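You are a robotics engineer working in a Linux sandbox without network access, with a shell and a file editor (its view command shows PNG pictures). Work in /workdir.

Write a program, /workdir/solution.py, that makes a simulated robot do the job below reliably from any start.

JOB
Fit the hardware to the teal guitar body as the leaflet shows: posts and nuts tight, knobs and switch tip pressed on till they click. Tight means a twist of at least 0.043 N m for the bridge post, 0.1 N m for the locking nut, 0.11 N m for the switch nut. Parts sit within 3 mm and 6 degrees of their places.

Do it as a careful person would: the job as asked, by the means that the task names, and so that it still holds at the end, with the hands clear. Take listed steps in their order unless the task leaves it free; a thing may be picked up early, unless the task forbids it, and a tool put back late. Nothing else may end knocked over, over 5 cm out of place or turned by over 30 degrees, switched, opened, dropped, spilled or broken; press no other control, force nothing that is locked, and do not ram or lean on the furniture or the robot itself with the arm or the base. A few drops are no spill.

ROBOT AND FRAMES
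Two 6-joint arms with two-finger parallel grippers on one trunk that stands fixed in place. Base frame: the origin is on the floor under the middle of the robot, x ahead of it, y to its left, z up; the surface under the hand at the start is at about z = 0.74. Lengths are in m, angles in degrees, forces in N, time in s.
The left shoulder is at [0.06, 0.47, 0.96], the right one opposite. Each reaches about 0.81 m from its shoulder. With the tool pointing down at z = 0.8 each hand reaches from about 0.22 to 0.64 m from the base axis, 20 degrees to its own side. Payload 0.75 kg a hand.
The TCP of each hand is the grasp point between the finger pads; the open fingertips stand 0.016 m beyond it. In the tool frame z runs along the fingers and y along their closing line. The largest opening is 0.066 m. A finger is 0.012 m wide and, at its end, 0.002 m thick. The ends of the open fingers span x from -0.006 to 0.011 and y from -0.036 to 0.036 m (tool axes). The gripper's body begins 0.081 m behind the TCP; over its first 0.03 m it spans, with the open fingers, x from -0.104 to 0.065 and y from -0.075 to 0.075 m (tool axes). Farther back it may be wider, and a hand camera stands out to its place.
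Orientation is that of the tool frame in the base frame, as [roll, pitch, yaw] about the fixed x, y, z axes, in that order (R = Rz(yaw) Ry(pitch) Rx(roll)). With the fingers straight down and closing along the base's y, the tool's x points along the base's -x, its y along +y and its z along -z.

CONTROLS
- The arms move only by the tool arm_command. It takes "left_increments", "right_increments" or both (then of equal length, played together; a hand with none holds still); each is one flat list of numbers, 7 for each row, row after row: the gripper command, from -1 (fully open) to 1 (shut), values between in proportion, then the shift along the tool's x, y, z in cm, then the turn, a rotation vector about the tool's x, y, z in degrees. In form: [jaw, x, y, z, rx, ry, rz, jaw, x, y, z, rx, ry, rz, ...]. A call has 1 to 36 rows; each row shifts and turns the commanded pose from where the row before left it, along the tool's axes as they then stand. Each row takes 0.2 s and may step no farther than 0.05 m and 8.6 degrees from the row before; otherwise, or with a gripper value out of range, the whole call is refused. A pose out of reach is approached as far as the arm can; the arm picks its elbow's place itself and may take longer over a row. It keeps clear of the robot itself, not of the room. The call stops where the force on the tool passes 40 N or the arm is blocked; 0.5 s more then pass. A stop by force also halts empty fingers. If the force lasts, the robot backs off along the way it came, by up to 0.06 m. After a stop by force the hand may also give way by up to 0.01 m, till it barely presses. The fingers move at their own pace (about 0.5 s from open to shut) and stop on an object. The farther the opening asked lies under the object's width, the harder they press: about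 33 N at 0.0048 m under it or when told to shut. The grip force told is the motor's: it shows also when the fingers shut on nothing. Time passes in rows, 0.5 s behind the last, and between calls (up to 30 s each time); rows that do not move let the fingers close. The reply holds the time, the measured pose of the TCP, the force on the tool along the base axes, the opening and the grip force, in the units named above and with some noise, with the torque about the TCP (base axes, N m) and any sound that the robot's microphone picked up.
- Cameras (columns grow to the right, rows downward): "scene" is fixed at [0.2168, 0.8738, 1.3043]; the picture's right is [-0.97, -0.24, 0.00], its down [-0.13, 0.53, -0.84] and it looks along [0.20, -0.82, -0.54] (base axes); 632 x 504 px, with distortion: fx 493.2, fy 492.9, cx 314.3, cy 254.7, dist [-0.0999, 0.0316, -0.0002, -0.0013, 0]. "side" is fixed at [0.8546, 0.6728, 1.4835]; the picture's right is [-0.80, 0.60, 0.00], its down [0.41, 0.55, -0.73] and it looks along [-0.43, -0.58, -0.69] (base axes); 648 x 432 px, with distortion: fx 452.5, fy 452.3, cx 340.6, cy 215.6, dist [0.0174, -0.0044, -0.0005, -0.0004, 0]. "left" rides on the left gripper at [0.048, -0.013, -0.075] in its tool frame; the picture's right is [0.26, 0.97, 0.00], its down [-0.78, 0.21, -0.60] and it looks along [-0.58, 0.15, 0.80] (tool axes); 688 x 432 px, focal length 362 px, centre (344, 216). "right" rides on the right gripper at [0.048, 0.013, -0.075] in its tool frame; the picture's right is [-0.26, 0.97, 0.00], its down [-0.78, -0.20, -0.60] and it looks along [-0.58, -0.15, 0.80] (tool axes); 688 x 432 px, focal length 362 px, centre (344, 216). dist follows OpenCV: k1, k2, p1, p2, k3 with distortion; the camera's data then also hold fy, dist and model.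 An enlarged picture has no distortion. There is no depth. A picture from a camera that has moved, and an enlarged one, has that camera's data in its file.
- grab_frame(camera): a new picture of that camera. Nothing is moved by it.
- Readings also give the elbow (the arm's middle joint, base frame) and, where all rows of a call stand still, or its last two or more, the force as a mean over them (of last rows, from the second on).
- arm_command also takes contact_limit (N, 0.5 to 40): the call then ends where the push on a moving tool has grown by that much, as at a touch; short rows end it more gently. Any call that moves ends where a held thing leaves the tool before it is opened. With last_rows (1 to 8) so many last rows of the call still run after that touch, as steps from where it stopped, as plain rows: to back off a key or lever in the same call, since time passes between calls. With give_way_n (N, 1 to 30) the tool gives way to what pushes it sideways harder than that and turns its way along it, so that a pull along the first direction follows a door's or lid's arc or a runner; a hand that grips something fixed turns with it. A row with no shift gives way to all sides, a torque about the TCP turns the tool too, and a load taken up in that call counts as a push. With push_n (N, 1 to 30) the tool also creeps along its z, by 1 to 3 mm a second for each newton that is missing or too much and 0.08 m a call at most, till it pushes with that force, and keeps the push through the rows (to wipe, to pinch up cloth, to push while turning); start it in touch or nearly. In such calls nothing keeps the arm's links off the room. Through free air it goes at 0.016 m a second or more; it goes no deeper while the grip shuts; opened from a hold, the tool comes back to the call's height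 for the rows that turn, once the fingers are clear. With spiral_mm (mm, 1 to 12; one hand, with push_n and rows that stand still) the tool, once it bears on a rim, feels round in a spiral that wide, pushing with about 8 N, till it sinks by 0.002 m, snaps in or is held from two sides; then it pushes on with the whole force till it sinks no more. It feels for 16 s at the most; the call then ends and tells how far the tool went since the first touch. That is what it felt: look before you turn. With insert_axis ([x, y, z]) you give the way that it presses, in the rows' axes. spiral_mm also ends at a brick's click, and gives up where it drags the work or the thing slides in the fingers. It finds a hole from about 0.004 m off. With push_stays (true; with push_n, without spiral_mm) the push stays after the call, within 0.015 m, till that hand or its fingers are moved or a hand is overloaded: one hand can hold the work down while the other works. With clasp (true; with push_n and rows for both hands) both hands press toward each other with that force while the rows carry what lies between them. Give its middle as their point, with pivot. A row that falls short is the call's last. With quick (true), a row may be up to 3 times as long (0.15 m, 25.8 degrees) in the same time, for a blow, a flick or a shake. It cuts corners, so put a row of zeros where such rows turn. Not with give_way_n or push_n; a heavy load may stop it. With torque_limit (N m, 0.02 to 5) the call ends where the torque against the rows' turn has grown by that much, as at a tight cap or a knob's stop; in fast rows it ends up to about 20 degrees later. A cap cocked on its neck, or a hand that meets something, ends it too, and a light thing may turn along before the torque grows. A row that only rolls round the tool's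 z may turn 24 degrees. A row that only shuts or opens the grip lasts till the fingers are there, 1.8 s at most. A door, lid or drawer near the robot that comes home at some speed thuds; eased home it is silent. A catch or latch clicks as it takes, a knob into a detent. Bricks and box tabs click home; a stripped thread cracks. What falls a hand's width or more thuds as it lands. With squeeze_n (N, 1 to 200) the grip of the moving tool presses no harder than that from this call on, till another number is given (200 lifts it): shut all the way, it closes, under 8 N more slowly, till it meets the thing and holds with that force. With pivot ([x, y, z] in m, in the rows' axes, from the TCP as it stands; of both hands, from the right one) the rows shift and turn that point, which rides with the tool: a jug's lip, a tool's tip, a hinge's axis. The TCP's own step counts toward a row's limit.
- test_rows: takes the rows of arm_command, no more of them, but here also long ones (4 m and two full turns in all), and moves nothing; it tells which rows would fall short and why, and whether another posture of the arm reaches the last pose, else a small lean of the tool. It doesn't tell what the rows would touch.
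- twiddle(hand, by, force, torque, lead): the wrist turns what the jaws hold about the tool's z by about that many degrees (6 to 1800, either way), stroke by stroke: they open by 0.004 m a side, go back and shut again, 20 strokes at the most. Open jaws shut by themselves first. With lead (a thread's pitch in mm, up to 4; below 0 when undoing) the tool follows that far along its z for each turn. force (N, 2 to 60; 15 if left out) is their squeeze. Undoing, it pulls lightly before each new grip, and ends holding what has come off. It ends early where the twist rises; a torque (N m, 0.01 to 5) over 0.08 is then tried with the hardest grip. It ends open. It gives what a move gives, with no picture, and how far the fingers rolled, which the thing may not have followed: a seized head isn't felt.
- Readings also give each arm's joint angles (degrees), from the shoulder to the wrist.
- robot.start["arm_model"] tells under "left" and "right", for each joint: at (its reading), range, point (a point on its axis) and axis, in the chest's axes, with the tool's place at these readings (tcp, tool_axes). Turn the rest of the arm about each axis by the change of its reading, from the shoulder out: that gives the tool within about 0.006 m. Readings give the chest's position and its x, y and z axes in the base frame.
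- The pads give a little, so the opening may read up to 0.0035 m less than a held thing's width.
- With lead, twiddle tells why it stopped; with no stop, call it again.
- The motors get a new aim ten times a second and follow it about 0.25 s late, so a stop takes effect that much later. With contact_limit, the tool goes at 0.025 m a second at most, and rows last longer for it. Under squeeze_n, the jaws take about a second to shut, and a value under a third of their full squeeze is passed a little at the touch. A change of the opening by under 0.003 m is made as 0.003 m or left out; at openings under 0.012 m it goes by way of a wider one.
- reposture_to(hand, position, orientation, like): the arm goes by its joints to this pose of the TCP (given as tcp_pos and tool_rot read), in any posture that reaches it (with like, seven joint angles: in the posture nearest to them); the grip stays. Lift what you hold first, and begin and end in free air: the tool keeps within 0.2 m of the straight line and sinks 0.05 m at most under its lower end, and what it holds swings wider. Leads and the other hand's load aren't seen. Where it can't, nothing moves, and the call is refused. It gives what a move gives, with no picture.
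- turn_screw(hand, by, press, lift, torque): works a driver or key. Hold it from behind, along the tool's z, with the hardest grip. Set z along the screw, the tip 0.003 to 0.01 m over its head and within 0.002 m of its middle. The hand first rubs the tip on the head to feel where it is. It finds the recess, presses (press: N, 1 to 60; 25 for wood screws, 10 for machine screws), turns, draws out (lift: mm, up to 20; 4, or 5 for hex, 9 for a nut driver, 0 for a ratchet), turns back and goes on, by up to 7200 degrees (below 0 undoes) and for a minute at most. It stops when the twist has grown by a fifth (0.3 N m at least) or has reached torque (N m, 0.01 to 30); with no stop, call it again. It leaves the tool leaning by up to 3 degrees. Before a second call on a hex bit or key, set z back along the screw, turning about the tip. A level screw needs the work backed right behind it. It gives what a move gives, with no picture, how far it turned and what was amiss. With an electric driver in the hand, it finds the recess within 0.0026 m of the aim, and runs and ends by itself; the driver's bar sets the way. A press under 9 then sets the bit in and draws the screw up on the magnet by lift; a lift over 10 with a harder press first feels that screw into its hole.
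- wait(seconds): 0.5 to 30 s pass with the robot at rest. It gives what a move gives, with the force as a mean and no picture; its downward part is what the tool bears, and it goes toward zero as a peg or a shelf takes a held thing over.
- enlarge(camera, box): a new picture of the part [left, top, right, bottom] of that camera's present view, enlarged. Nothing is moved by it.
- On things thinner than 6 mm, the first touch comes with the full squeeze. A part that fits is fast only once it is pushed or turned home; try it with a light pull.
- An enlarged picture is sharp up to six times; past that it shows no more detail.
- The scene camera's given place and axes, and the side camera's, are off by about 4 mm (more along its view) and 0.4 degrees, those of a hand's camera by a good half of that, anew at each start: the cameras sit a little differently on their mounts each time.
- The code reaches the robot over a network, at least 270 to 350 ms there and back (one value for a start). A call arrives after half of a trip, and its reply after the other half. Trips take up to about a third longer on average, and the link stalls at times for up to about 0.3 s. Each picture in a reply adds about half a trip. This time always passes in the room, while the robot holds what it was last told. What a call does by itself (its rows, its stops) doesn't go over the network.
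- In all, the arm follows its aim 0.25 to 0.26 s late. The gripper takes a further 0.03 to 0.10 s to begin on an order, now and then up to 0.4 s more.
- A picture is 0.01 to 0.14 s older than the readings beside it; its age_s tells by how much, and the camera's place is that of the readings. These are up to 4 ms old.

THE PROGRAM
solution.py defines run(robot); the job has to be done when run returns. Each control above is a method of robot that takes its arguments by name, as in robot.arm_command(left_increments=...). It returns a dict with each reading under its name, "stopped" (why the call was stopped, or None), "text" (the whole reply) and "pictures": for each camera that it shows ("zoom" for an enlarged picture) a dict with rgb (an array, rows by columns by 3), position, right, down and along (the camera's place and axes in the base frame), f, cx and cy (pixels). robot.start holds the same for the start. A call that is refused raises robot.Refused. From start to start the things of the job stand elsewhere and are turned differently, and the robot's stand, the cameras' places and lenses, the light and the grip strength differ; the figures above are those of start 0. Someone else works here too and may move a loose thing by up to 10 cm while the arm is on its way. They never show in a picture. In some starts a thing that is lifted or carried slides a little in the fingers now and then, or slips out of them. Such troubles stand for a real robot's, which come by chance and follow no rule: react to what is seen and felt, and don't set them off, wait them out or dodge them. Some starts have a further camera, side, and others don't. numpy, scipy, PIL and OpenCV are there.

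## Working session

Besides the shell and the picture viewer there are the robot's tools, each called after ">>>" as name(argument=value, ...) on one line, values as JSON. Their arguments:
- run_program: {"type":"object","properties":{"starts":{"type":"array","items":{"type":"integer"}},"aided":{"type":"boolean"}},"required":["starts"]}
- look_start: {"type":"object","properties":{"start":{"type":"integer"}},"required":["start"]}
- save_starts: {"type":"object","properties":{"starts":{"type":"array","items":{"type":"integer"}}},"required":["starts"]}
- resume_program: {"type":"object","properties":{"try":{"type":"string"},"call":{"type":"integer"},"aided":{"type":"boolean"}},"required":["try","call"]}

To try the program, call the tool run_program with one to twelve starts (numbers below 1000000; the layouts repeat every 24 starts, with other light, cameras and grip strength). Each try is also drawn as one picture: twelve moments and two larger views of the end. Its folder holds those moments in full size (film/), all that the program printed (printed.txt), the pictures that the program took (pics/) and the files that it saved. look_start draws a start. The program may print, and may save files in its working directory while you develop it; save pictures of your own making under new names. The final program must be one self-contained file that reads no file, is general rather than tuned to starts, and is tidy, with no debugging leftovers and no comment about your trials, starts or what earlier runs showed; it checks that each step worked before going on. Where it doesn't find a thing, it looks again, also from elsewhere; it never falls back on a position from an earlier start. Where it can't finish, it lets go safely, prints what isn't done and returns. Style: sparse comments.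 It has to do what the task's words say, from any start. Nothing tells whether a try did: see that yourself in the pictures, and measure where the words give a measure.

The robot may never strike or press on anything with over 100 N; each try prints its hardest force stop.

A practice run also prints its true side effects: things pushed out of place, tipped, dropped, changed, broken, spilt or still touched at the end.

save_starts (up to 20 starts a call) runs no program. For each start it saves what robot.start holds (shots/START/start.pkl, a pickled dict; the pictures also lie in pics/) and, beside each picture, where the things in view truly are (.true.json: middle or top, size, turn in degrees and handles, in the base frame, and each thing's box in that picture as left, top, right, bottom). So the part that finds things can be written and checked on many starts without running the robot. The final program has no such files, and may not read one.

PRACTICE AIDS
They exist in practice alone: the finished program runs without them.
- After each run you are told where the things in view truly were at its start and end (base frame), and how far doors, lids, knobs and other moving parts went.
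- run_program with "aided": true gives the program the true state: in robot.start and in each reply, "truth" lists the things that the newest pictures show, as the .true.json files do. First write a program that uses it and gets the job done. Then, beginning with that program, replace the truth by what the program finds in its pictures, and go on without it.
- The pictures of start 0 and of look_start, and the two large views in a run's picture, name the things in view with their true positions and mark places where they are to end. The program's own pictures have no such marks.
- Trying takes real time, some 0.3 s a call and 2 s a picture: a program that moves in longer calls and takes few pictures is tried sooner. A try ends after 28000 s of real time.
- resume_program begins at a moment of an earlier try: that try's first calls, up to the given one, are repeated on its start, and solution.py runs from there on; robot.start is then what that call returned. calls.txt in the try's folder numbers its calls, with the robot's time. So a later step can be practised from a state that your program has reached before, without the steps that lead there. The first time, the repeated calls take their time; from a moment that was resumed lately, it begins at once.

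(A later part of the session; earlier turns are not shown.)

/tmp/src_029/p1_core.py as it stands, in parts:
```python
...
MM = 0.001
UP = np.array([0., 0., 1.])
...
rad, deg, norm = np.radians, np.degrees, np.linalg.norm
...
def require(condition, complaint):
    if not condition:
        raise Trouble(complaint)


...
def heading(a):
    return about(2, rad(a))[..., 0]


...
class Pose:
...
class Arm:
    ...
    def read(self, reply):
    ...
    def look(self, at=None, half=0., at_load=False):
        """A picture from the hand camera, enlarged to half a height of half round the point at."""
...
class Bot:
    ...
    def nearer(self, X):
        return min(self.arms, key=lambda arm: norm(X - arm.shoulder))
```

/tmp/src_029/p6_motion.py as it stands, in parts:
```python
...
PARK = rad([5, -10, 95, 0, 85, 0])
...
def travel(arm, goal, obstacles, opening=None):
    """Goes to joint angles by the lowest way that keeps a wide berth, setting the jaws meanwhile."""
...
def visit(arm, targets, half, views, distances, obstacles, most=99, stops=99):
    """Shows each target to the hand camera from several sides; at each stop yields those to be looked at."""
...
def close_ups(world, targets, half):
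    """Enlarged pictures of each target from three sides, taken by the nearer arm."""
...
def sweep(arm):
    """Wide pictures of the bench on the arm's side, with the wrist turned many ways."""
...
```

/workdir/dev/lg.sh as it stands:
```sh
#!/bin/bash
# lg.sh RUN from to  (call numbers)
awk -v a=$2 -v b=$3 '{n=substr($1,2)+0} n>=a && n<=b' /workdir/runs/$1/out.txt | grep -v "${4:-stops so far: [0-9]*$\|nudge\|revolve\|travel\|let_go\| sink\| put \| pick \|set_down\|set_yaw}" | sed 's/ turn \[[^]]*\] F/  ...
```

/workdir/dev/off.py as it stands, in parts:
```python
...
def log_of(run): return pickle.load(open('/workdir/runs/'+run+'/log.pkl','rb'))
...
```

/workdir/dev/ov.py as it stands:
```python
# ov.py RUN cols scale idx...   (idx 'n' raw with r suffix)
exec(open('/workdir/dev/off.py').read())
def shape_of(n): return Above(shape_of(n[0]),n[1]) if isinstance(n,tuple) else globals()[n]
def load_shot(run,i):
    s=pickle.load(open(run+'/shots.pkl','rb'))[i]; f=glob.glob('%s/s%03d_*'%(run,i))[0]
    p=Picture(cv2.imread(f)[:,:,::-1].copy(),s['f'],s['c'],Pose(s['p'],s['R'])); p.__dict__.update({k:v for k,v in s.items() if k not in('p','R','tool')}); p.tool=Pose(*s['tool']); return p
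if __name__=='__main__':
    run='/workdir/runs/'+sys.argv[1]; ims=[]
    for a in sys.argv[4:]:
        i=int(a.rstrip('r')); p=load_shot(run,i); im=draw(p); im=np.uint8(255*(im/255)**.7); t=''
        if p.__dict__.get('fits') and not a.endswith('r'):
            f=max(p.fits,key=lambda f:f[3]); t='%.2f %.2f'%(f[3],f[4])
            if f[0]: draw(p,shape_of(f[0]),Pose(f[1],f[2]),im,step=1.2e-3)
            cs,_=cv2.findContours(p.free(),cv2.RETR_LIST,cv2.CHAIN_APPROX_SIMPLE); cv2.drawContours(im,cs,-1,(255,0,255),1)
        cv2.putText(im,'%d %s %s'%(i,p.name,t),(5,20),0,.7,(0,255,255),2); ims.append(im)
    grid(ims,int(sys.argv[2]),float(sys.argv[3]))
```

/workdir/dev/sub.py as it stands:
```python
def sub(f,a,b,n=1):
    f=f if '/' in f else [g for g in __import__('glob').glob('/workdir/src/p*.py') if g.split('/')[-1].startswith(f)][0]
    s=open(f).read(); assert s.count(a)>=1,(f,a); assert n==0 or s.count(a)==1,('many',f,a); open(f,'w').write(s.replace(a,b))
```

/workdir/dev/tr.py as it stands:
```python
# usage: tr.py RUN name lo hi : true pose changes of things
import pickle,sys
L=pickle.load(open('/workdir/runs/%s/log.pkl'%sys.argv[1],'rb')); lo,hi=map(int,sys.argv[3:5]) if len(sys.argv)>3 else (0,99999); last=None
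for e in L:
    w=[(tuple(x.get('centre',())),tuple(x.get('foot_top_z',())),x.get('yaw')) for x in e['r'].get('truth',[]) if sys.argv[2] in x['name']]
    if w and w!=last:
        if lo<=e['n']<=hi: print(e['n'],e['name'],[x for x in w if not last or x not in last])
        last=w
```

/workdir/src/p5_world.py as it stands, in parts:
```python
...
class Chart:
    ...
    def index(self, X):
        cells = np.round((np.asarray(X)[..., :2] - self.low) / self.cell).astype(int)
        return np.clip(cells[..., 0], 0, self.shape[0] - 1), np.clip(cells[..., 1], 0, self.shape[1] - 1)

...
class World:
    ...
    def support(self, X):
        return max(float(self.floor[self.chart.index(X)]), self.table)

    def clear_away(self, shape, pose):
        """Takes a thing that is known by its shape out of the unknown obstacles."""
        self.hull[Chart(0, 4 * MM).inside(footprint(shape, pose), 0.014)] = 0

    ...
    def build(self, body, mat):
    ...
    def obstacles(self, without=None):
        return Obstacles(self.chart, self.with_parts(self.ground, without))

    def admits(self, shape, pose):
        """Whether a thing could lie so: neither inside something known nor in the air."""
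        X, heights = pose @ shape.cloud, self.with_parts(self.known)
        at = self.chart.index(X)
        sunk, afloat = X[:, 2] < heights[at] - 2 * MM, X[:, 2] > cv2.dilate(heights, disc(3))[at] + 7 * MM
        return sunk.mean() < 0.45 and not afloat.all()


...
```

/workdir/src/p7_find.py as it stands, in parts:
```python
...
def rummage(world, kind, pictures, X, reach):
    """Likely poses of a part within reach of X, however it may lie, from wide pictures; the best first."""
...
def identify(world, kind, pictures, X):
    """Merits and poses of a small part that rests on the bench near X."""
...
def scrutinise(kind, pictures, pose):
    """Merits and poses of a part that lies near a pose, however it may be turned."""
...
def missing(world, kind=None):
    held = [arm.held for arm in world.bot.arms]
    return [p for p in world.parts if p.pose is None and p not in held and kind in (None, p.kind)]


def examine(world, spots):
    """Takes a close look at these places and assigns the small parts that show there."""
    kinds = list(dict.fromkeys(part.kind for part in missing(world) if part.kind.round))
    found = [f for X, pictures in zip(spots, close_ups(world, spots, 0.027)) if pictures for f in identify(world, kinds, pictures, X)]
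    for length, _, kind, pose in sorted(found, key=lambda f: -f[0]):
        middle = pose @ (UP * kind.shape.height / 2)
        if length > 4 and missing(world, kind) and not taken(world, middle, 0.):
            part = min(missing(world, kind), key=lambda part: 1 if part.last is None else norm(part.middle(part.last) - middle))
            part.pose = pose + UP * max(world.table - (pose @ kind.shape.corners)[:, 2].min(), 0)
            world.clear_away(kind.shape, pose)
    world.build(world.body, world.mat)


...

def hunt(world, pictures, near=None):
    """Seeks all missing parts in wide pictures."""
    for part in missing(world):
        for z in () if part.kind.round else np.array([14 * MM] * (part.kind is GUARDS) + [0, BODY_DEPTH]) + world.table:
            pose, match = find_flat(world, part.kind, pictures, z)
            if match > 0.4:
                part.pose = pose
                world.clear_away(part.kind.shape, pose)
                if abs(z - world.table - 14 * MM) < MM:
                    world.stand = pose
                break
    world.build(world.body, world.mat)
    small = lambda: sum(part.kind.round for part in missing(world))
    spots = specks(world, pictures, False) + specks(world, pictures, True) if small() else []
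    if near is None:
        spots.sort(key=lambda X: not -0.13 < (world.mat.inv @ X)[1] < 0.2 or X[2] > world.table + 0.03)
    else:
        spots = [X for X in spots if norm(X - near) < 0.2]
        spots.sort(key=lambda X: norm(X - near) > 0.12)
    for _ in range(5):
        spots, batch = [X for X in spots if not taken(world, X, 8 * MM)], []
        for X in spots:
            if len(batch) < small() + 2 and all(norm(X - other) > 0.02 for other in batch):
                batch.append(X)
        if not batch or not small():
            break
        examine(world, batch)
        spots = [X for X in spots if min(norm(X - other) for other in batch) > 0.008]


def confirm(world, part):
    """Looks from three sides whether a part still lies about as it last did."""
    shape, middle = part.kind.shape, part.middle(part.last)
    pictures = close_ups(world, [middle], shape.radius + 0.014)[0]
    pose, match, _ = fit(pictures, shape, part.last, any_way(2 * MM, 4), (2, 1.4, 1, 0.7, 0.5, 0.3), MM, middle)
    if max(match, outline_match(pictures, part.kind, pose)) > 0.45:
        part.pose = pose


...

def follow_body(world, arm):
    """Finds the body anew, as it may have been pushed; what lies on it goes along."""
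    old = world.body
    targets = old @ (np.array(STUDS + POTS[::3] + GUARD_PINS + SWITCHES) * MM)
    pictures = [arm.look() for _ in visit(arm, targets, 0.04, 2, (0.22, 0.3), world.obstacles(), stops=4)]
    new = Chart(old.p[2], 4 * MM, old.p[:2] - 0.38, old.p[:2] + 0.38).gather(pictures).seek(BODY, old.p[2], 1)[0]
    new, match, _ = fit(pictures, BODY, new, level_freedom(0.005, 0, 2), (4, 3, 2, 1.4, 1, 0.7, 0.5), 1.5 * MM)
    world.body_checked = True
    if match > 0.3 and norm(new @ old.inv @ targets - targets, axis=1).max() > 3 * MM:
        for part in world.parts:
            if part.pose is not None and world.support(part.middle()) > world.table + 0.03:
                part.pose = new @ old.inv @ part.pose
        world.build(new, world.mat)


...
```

View /workdir/pics/t.png

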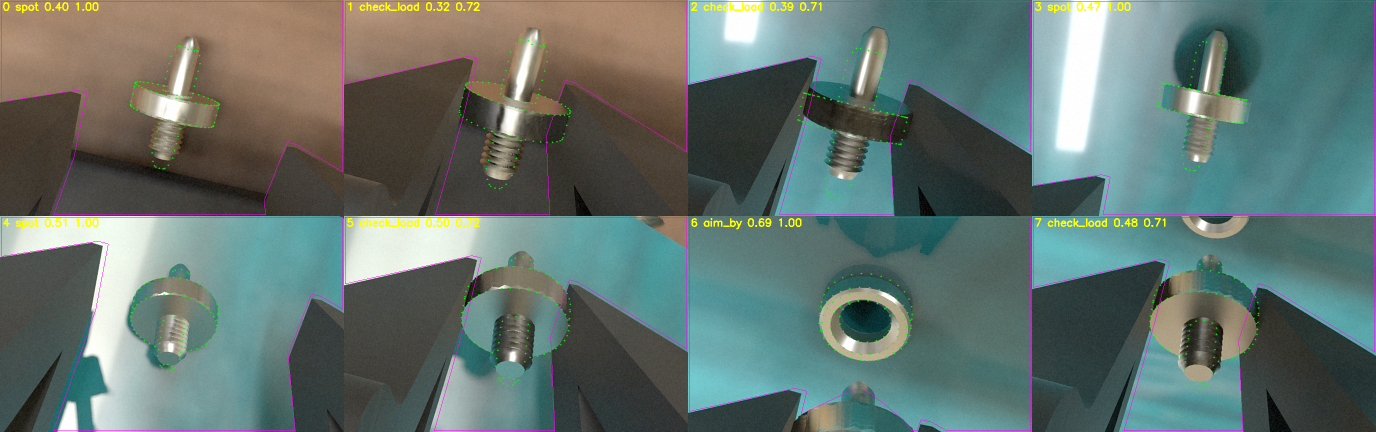

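```bash
cd /workdir; cat > /tmp/e.py <<'E'
exec(open('/workdir/dev/sub.py').read())
s=open('/workdir/src/p7_find.py').read()
a=s.index('def examine('); b=s.index('def hunt(')
s=s[:a]+'''def missing_small(world):
    return list(dict.fromkeys(part.kind for part in missing(world) if part.kind.round))


def taken(world, X, margin):
    loose = [part for part in world.parts if part.pose is not None and part.kind.round and not part.fitted]
    return any(norm(part.middle() - X) < part.kind.shape.radius + margin for part in loose)


def assign(world, found):
    """Gives the missing parts the best of these (merit, pose, kind) that make sense."""
    for _, pose, kind in sorted(found, key=lambda f: -f[0]):
        middle = pose @ kind.middle
        mirage = sum(norm(middle - X) < 4 * MM for X in world.vain_grasps) > 2
        if missing(world, kind) and not mirage and not (kind.round and taken(world, middle, 0.)) and world.admits(kind.shape, pose):
            part = min(missing(world, kind), key=lambda part: 1 if part.last is None else norm(part.middle(part.last) - middle))
            part.pose = pose + UP * max(world.table - (pose @ kind.shape.corners)[:, 2].min(), 0)
            world.clear_away(kind.shape, pose)
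    world.build(world.body, world.mat)


def examine(world, spots):
    """Takes a close look at these places and assigns the small parts that show there."""
    views = [(X, pictures) for X, pictures in zip(spots, close_ups(world, spots, 0.027)) if pictures]
    assign(world, [(merit, pose, kind) for X, pictures in views for kind in missing_small(world)
                   for merit, pose in identify(world, kind, pictures, X) if merit > 4])
    assign(world, [(merit, pose, kind) for X, pictures in views if not taken(world, X, 8 * MM) for kind in missing_small(world)
                   for merit, pose in scrutinise(kind, pictures, Pose(X - kind.middle)) if merit > kind.sure])


'''+s[b:]
a=s.index('def confirm('); b=s.index('def follow_body(')
s=s[:a]+'''def inspect(world, kind, pose):
    """Looks from three sides for a part near a pose; assigns it if it shows clearly, and gives the fainter finds."""
    pictures = close_ups(world, [pose @ kind.middle], kind.shape.radius + 0.016)[0]
    found = [(merit, pose, kind) for merit, pose in (scrutinise(kind, pictures, pose) if pictures else ()) if merit > 0.45 * kind.sure]
    assign(world, [f for f in found if f[0] > kind.sure])
    return found


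def search(world, part):
    """Finds a lost part: where it was last seen, round there, then all over the bench."""
    bot, kind, faint, part.just_seen = world.bot, part.kind, [], True
    if part.last is not None:
        X = part.middle(part.last)
        if world.admits(kind.shape, part.last):
            faint += inspect(world, kind, part.last)
        X[2] = world.support(X) + 6 * MM
        if part.pose is None:
            arm, around = bot.nearer(X), [X + 0.08 * heading(a) for a in range(0, 360, 60)] + [X]
            pictures = [arm.look() for _ in visit(arm, around, 0.02, 5, (0.22, 0.3), world.obstacles(), stops=9)]
            for pose in itertools.islice(rummage(world, kind, pictures, X, 0.115), 4):
                faint += inspect(world, kind, pose)
                if part.pose is not None:
                    return
            assign(world, faint)
            hunt(world, pictures, X)
    if part.pose is None:
        for arm in bot.arms:
            travel(arm, PARK, world.obstacles())
        hunt(world, sweep(bot.left) + sweep(bot.right))
    require(part.pose is not None, 'the %s is nowhere to be seen' % kind.name)


'''+s[b:]
open('/workdir/src/p7_find.py','w').write(s)
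E
python /tmp/e.py; grep -n "def hunt" -A32 src/p7_find.py; dev/lg.sh 029_start44 600 700 | cut -c1-160 | head -40; python dev/tr.py 029_start44 tailpiece 590 700 | head
```

```text
197:def hunt(world, pictures, near=None):
198-    """Seeks all missing parts in wide pictures."""
199-    for part in missing(world):
200-        for z in () if part.kind.round else np.array([14 * MM] * (part.kind is GUARDS) + [0, BODY_DEPTH]) + world.table:
201-            pose, match = find_flat(world, part.kind, pictures, z)
202-            if match > 0.4:
203-                part.pose = pose
204-                world.clear_away(part.kind.shape, pose)
205-                if abs(z - world.table - 14 * MM) < MM:
206-                    world.stand = pose
207-                break
208-    world.build(world.body, world.mat)
209-    small = lambda: sum(part.kind.round for part in missing(world))
210-    spots = specks(world, pictures, False) + specks(world, pictures, True) if small() else []
211-    if near is None:
212-        spots.sort(key=lambda X: not -0.13 < (world.mat.inv @ X)[1] < 0.2 or X[2] > world.table + 0.03)
213-    else:
214-        spots = [X for X in spots if norm(X - near) < 0.2]
215-        spots.sort(key=lambda X: norm(X - near) > 0.12)
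216-    for _ in range(5):
217-        spots, batch = [X for X in spots if not taken(world, X, 8 * MM)], []
218-        for X in spots:
219-            if len(batch) < small() + 2 and all(norm(X - other) > 0.02 for other in batch):
220-                batch.append(X)
221-        if not batch or not small():
222-            break
223-        examine(world, batch)
224-        spots = [X for X in spots if min(norm(X - other) for other in batch) > 0.008]
225-
226-
227-def inspect(world, kind, pose):
228-    """Looks from three sides for a part near a pose; assigns it if it shows clearly, and gives the fainter finds."""
229-    pictures = close_ups(world, [pose @ kind.middle], kind.shape.radius + 0.016)[0]
[600 1115s] spot 0s (P[448.1 15.7 789. ] t0.0 y-45.0, 0.5479) s27 was P[448.3 15.1 789. ] t0.0 y-45.0
[600 1115s] fit_part 43s 
[600 1115s] ===== TAILPIECES
[600 1115s] plan_take 0s (right, P[ 774.6 -409.4 740.4] t0.0 y-82.5, P[ -0. -11.4 29.1] t135.0 y-90.0, 0.058) tailpiece
[604 1131s] spot 0s (P[ 773.4 -412.1 740.3] t0.0 y-81.7, 0.1408) s28 was P[ 774.6 -409.4 740.4] t0.0 y-82.5
[606 1136s] recover 4s 
[612 1150s] confirm 15s 
[612 1150s] search 15s 
[612 1150s] plan_take 0s (right, P[ 776.6 -411. 738.7] t0.2 y-82.3, P[ -0. -11.4 29.1] t135.0 y-90.0, 0.058) tailpiece
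[615 1163s] spot 0s (P[ 775.6 -411.2 738.3] t0.2 y-82.5, 0.4242) s32 was P[ 776.6 -411. 738.7] t0.2 y-82.3
[619 1170s] home 4s miss [-0.1 0.07 0. ]
[623 1176s] recover 5s 
[630 1194s] confirm 18s 
[630 1194s] search 18s 
[630 1194s] plan_take 0s (right, P[ 778.3 -410.4 738.3] t0.3 y-83.3, P[ -0. -11.4 29.1] t135.0 y-90.0, 0.058) tailpiece
[633 1208s] spot 0s (P[ 778.2 -410.2 737.9] t0.3 y-83.4, 0.4484) s36 was P[ 778.3 -410.4 738.3] t0.3 y-83.3
[636 1213s] home 3s miss [-0.74 0.4 0.33]
[640 1219s] recover 5s 
[647 1237s] confirm 18s 
[647 1237s] search 18s 
[647 1237s] plan_take 0s (right, P[ 778.5 -410. 738.2] t0.3 y-83.3, P[ -0. -11.4 29.1] t135.0 y-90.0, 0.058) tailpiece
[650 1250s] spot 0s (P[ 778.1 -409.9 737.8] t0.3 y-83.5, 0.437) s40 was P[ 778.5 -410. 738.2] t0.3 y-83.3
[653 1255s] home 3s miss [-0.59 -0.05 -0.59]
[657 1262s] recover 5s 
[664 1279s] confirm 17s 
[664 1279s] search 17s 
[664 1279s] plan_take 0s (right, P[ 781.1 -412.4 737.8] t0.4 y-82.7, P[ -0. -11.4 29.1] t135.0 y-90.0, 0.058) tailpiece
[667 1294s] spot 0s (P[ 781. -412.3 737.8] t0.4 y-83.0, 0.4585) s44 was P[ 781.1 -412.4 737.8] t0.4 y-82.7
[670 1300s] home 3s miss [-0.06 -0.02 -0.48]
[674 1306s] recover 5s 
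[681 1322s] confirm 16s 
[681 1322s] search 16s 
[681 1322s] plan_take 0s (right, P[ 781.9 -411. 738.5] t0.5 y-83.4, P[ -0. -11.4 29.1] t135.0 y-90.0, 0.058) tailpiece
[684 1338s] spot 0s (P[ 781.4 -411.4 737.9] t0.5 y-83.4, 0.4226) s48 was P[ 781.9 -411. 738.5] t0.5 y-83.4
[687 1343s] home 3s miss [-0.22 -0.18 0.07]
[690 1347s] check_load 0s 0.4876 s49 grip [10.37 0.02 11.5 ] axis [-0.77 -0. -0.64] q[ 4. 62. 51. 7. 21. -9.] open 58.1 sq 33
[690 1347s] plan_place 0s Place(P[490. 15.2 797. ] t0.0 y-0.3) 
[691 1352s] >> arm_command stopped in row 18 (right hand): the held thing left the tool; the commanded pose is now the measured one
[692 1353s] aim_by TROUBLE the arm was stopped on its way
[695 1358s] recover 5s 
620 arm_command [((0.782, -0.404, 0.747), (0.74, 0.755), -173.0)]
654 arm_command [((0.784, -0.408, 0.747), (0.74, 0.755), -172.0)]
656 arm_command [((0.784, -0.406, 0.747), (0.74, 0.755), -172.0)]
671 arm_command [((0.785, -0.404, 0.747), (0.74, 0.755), -173.0)]
688 arm_command [((0.785, -0.405, 0.748), (0.74, 0.755), -173.0)]
689 arm_command [((0.784, -0.406, 0.772), (0.765, 0.78), -174.0)]
691 arm_command [((0.475, 0.029, 0.799), (0.79, 0.808), 35.0)]
```

```bash
cd /workdir; python dev/ov.py 029_start44 3 .65 28 32 36 44 48 49; python - <<'E'
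exec(open('/workdir/dev/off.py').read())
L=log_of('029_start44')
for c in (619,620,621,636,637,653,654,670,671,687,688,689):
    r=L[c-1]['r']; print(c,L[c-1]['name'],r.get('right_tcp_pos'),r.get('right_opening'),r.get('right_grip_force'),r.get('right_contact_force'))
E
grep -n "plan_take\|check_load\|TROUBLE" runs/028_start20/out.txt | cut -c1-190 | head -14
```

```text
619 arm_command [0.7673, -0.415, 0.7721] 0.0661 0.1 [-2.5, 0.0, 1.4]
620 arm_command [0.7673, -0.4144, 0.7713] 0.0 26.0 [-0.7, -1.2, 1.6]
621 reposture_to [0.7663, -0.4146, 0.7701] 0.0 26.5 [-3.1, -0.2, -0.4]
636 arm_command [0.7704, -0.4143, 0.7714] 0.0661 0.1 [-3.5, -0.2, 2.0]
637 arm_command [0.7731, -0.4149, 0.7758] 0.0 23.4 [1.2, 0.0, 0.7]
653 arm_command [0.77, -0.4134, 0.772] 0.0661 0.2 [-8.4, -0.2, 2.2]
654 arm_command [0.7706, -0.4121, 0.7728] 0.0 25.6 [-8.0, -0.5, 2.5]
670 arm_command [0.7722, -0.4163, 0.772] 0.0659 0.1 [-1.4, -0.5, 0.9]
671 arm_command [0.7731, -0.4169, 0.7734] 0.0 24.7 [-4.6, -0.6, 4.3]
687 arm_command [0.7727, -0.4151, 0.7716] 0.0659 0.0 [-5.3, -0.1, 2.4]
688 arm_command [0.773, -0.4155, 0.7709] 0.0581 33.3 [-6.2, -1.2, 3.5]
689 arm_command [0.7721, -0.4164, 0.7961] 0.0581 32.8 [8.0, -0.1, -3.4]
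22:[247 441s]   plan_take 0s (right, P[ 775.6 -410.3  739.7] tilt 0.0 yaw -82.2, P[ -0.  -11.4  29.1] tilt 135.0 yaw -90.0, 0.058) tailpiece
25:[251 458s]   pick TROUBLE the tailpiece is not where it was
32:[259 474s]   plan_take 0s (right, P[ 776.7 -411.4  737.9] tilt 0.2 yaw 97.6, P[ 0.  16.1 24.4] tilt 135.0 yaw -90.0, 0.058) tailpiece
44:[271 495s]   pick TROUBLE the fingers missed the tailpiece
64:[306 557s]   plan_take 0s (right, P[ 780.8 -419.7  738.2] tilt 0.0 yaw 100.2, P[ 0.  16.1 24.4] tilt 135.0 yaw -90.0, 0.058) tailpiece
74:[317 584s]   pick TROUBLE the fingers missed the tailpiece
81:[327 604s]   plan_take 0s (right, P[ 782.  -417.9  737.1] tilt 0.2 yaw 100.5, P[ 0.  16.1 24.4] tilt 135.0 yaw -90.0, 0.058) tailpiece
88:[337 628s]     check_load 0s 0.6348 s27 grip [-9.18 -0.07 11.64] axis [ 0.73  0.   -0.69] q[  2.  62.  51.  18.  22. 156.] open 58.0 sq 32
93:[342 635s]       check_load 0s 0.6967 s30 grip [-9.07 -0.3  10.98] axis [ 0.73  0.   -0.69] q[34. 46. 72. 57. 46. 86.] open 58.0 sq 34
113:[357 656s]   plan_take 0s (left, P[491.8  12.5 796.4] tilt 0.0 yaw -0.6, P[-2.1  0.  15.7] tilt 150.0 yaw 180.0, 0.018) tailpiece
117:[361 667s]   pick TROUBLE the tailpiece is not where it was
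167:[460 878s]   plan_take 0s  tailpiece
183:[487 928s]   plan_take 0s (left, P[489.8  14.7 788.8] tilt 0.0 yaw -0.4, P[-4.9  0.  20.7] tilt 150.0 yaw 180.0, 0.018) tailpiece
192:[498 946s]     check_load 0s 0.54 s105 grip [3.82 0.42 2.26] axis [-0.5   0.01 -0.86] q[ 55.  52.  54. -31.  59.  66.] open 17.0 sq 33
```

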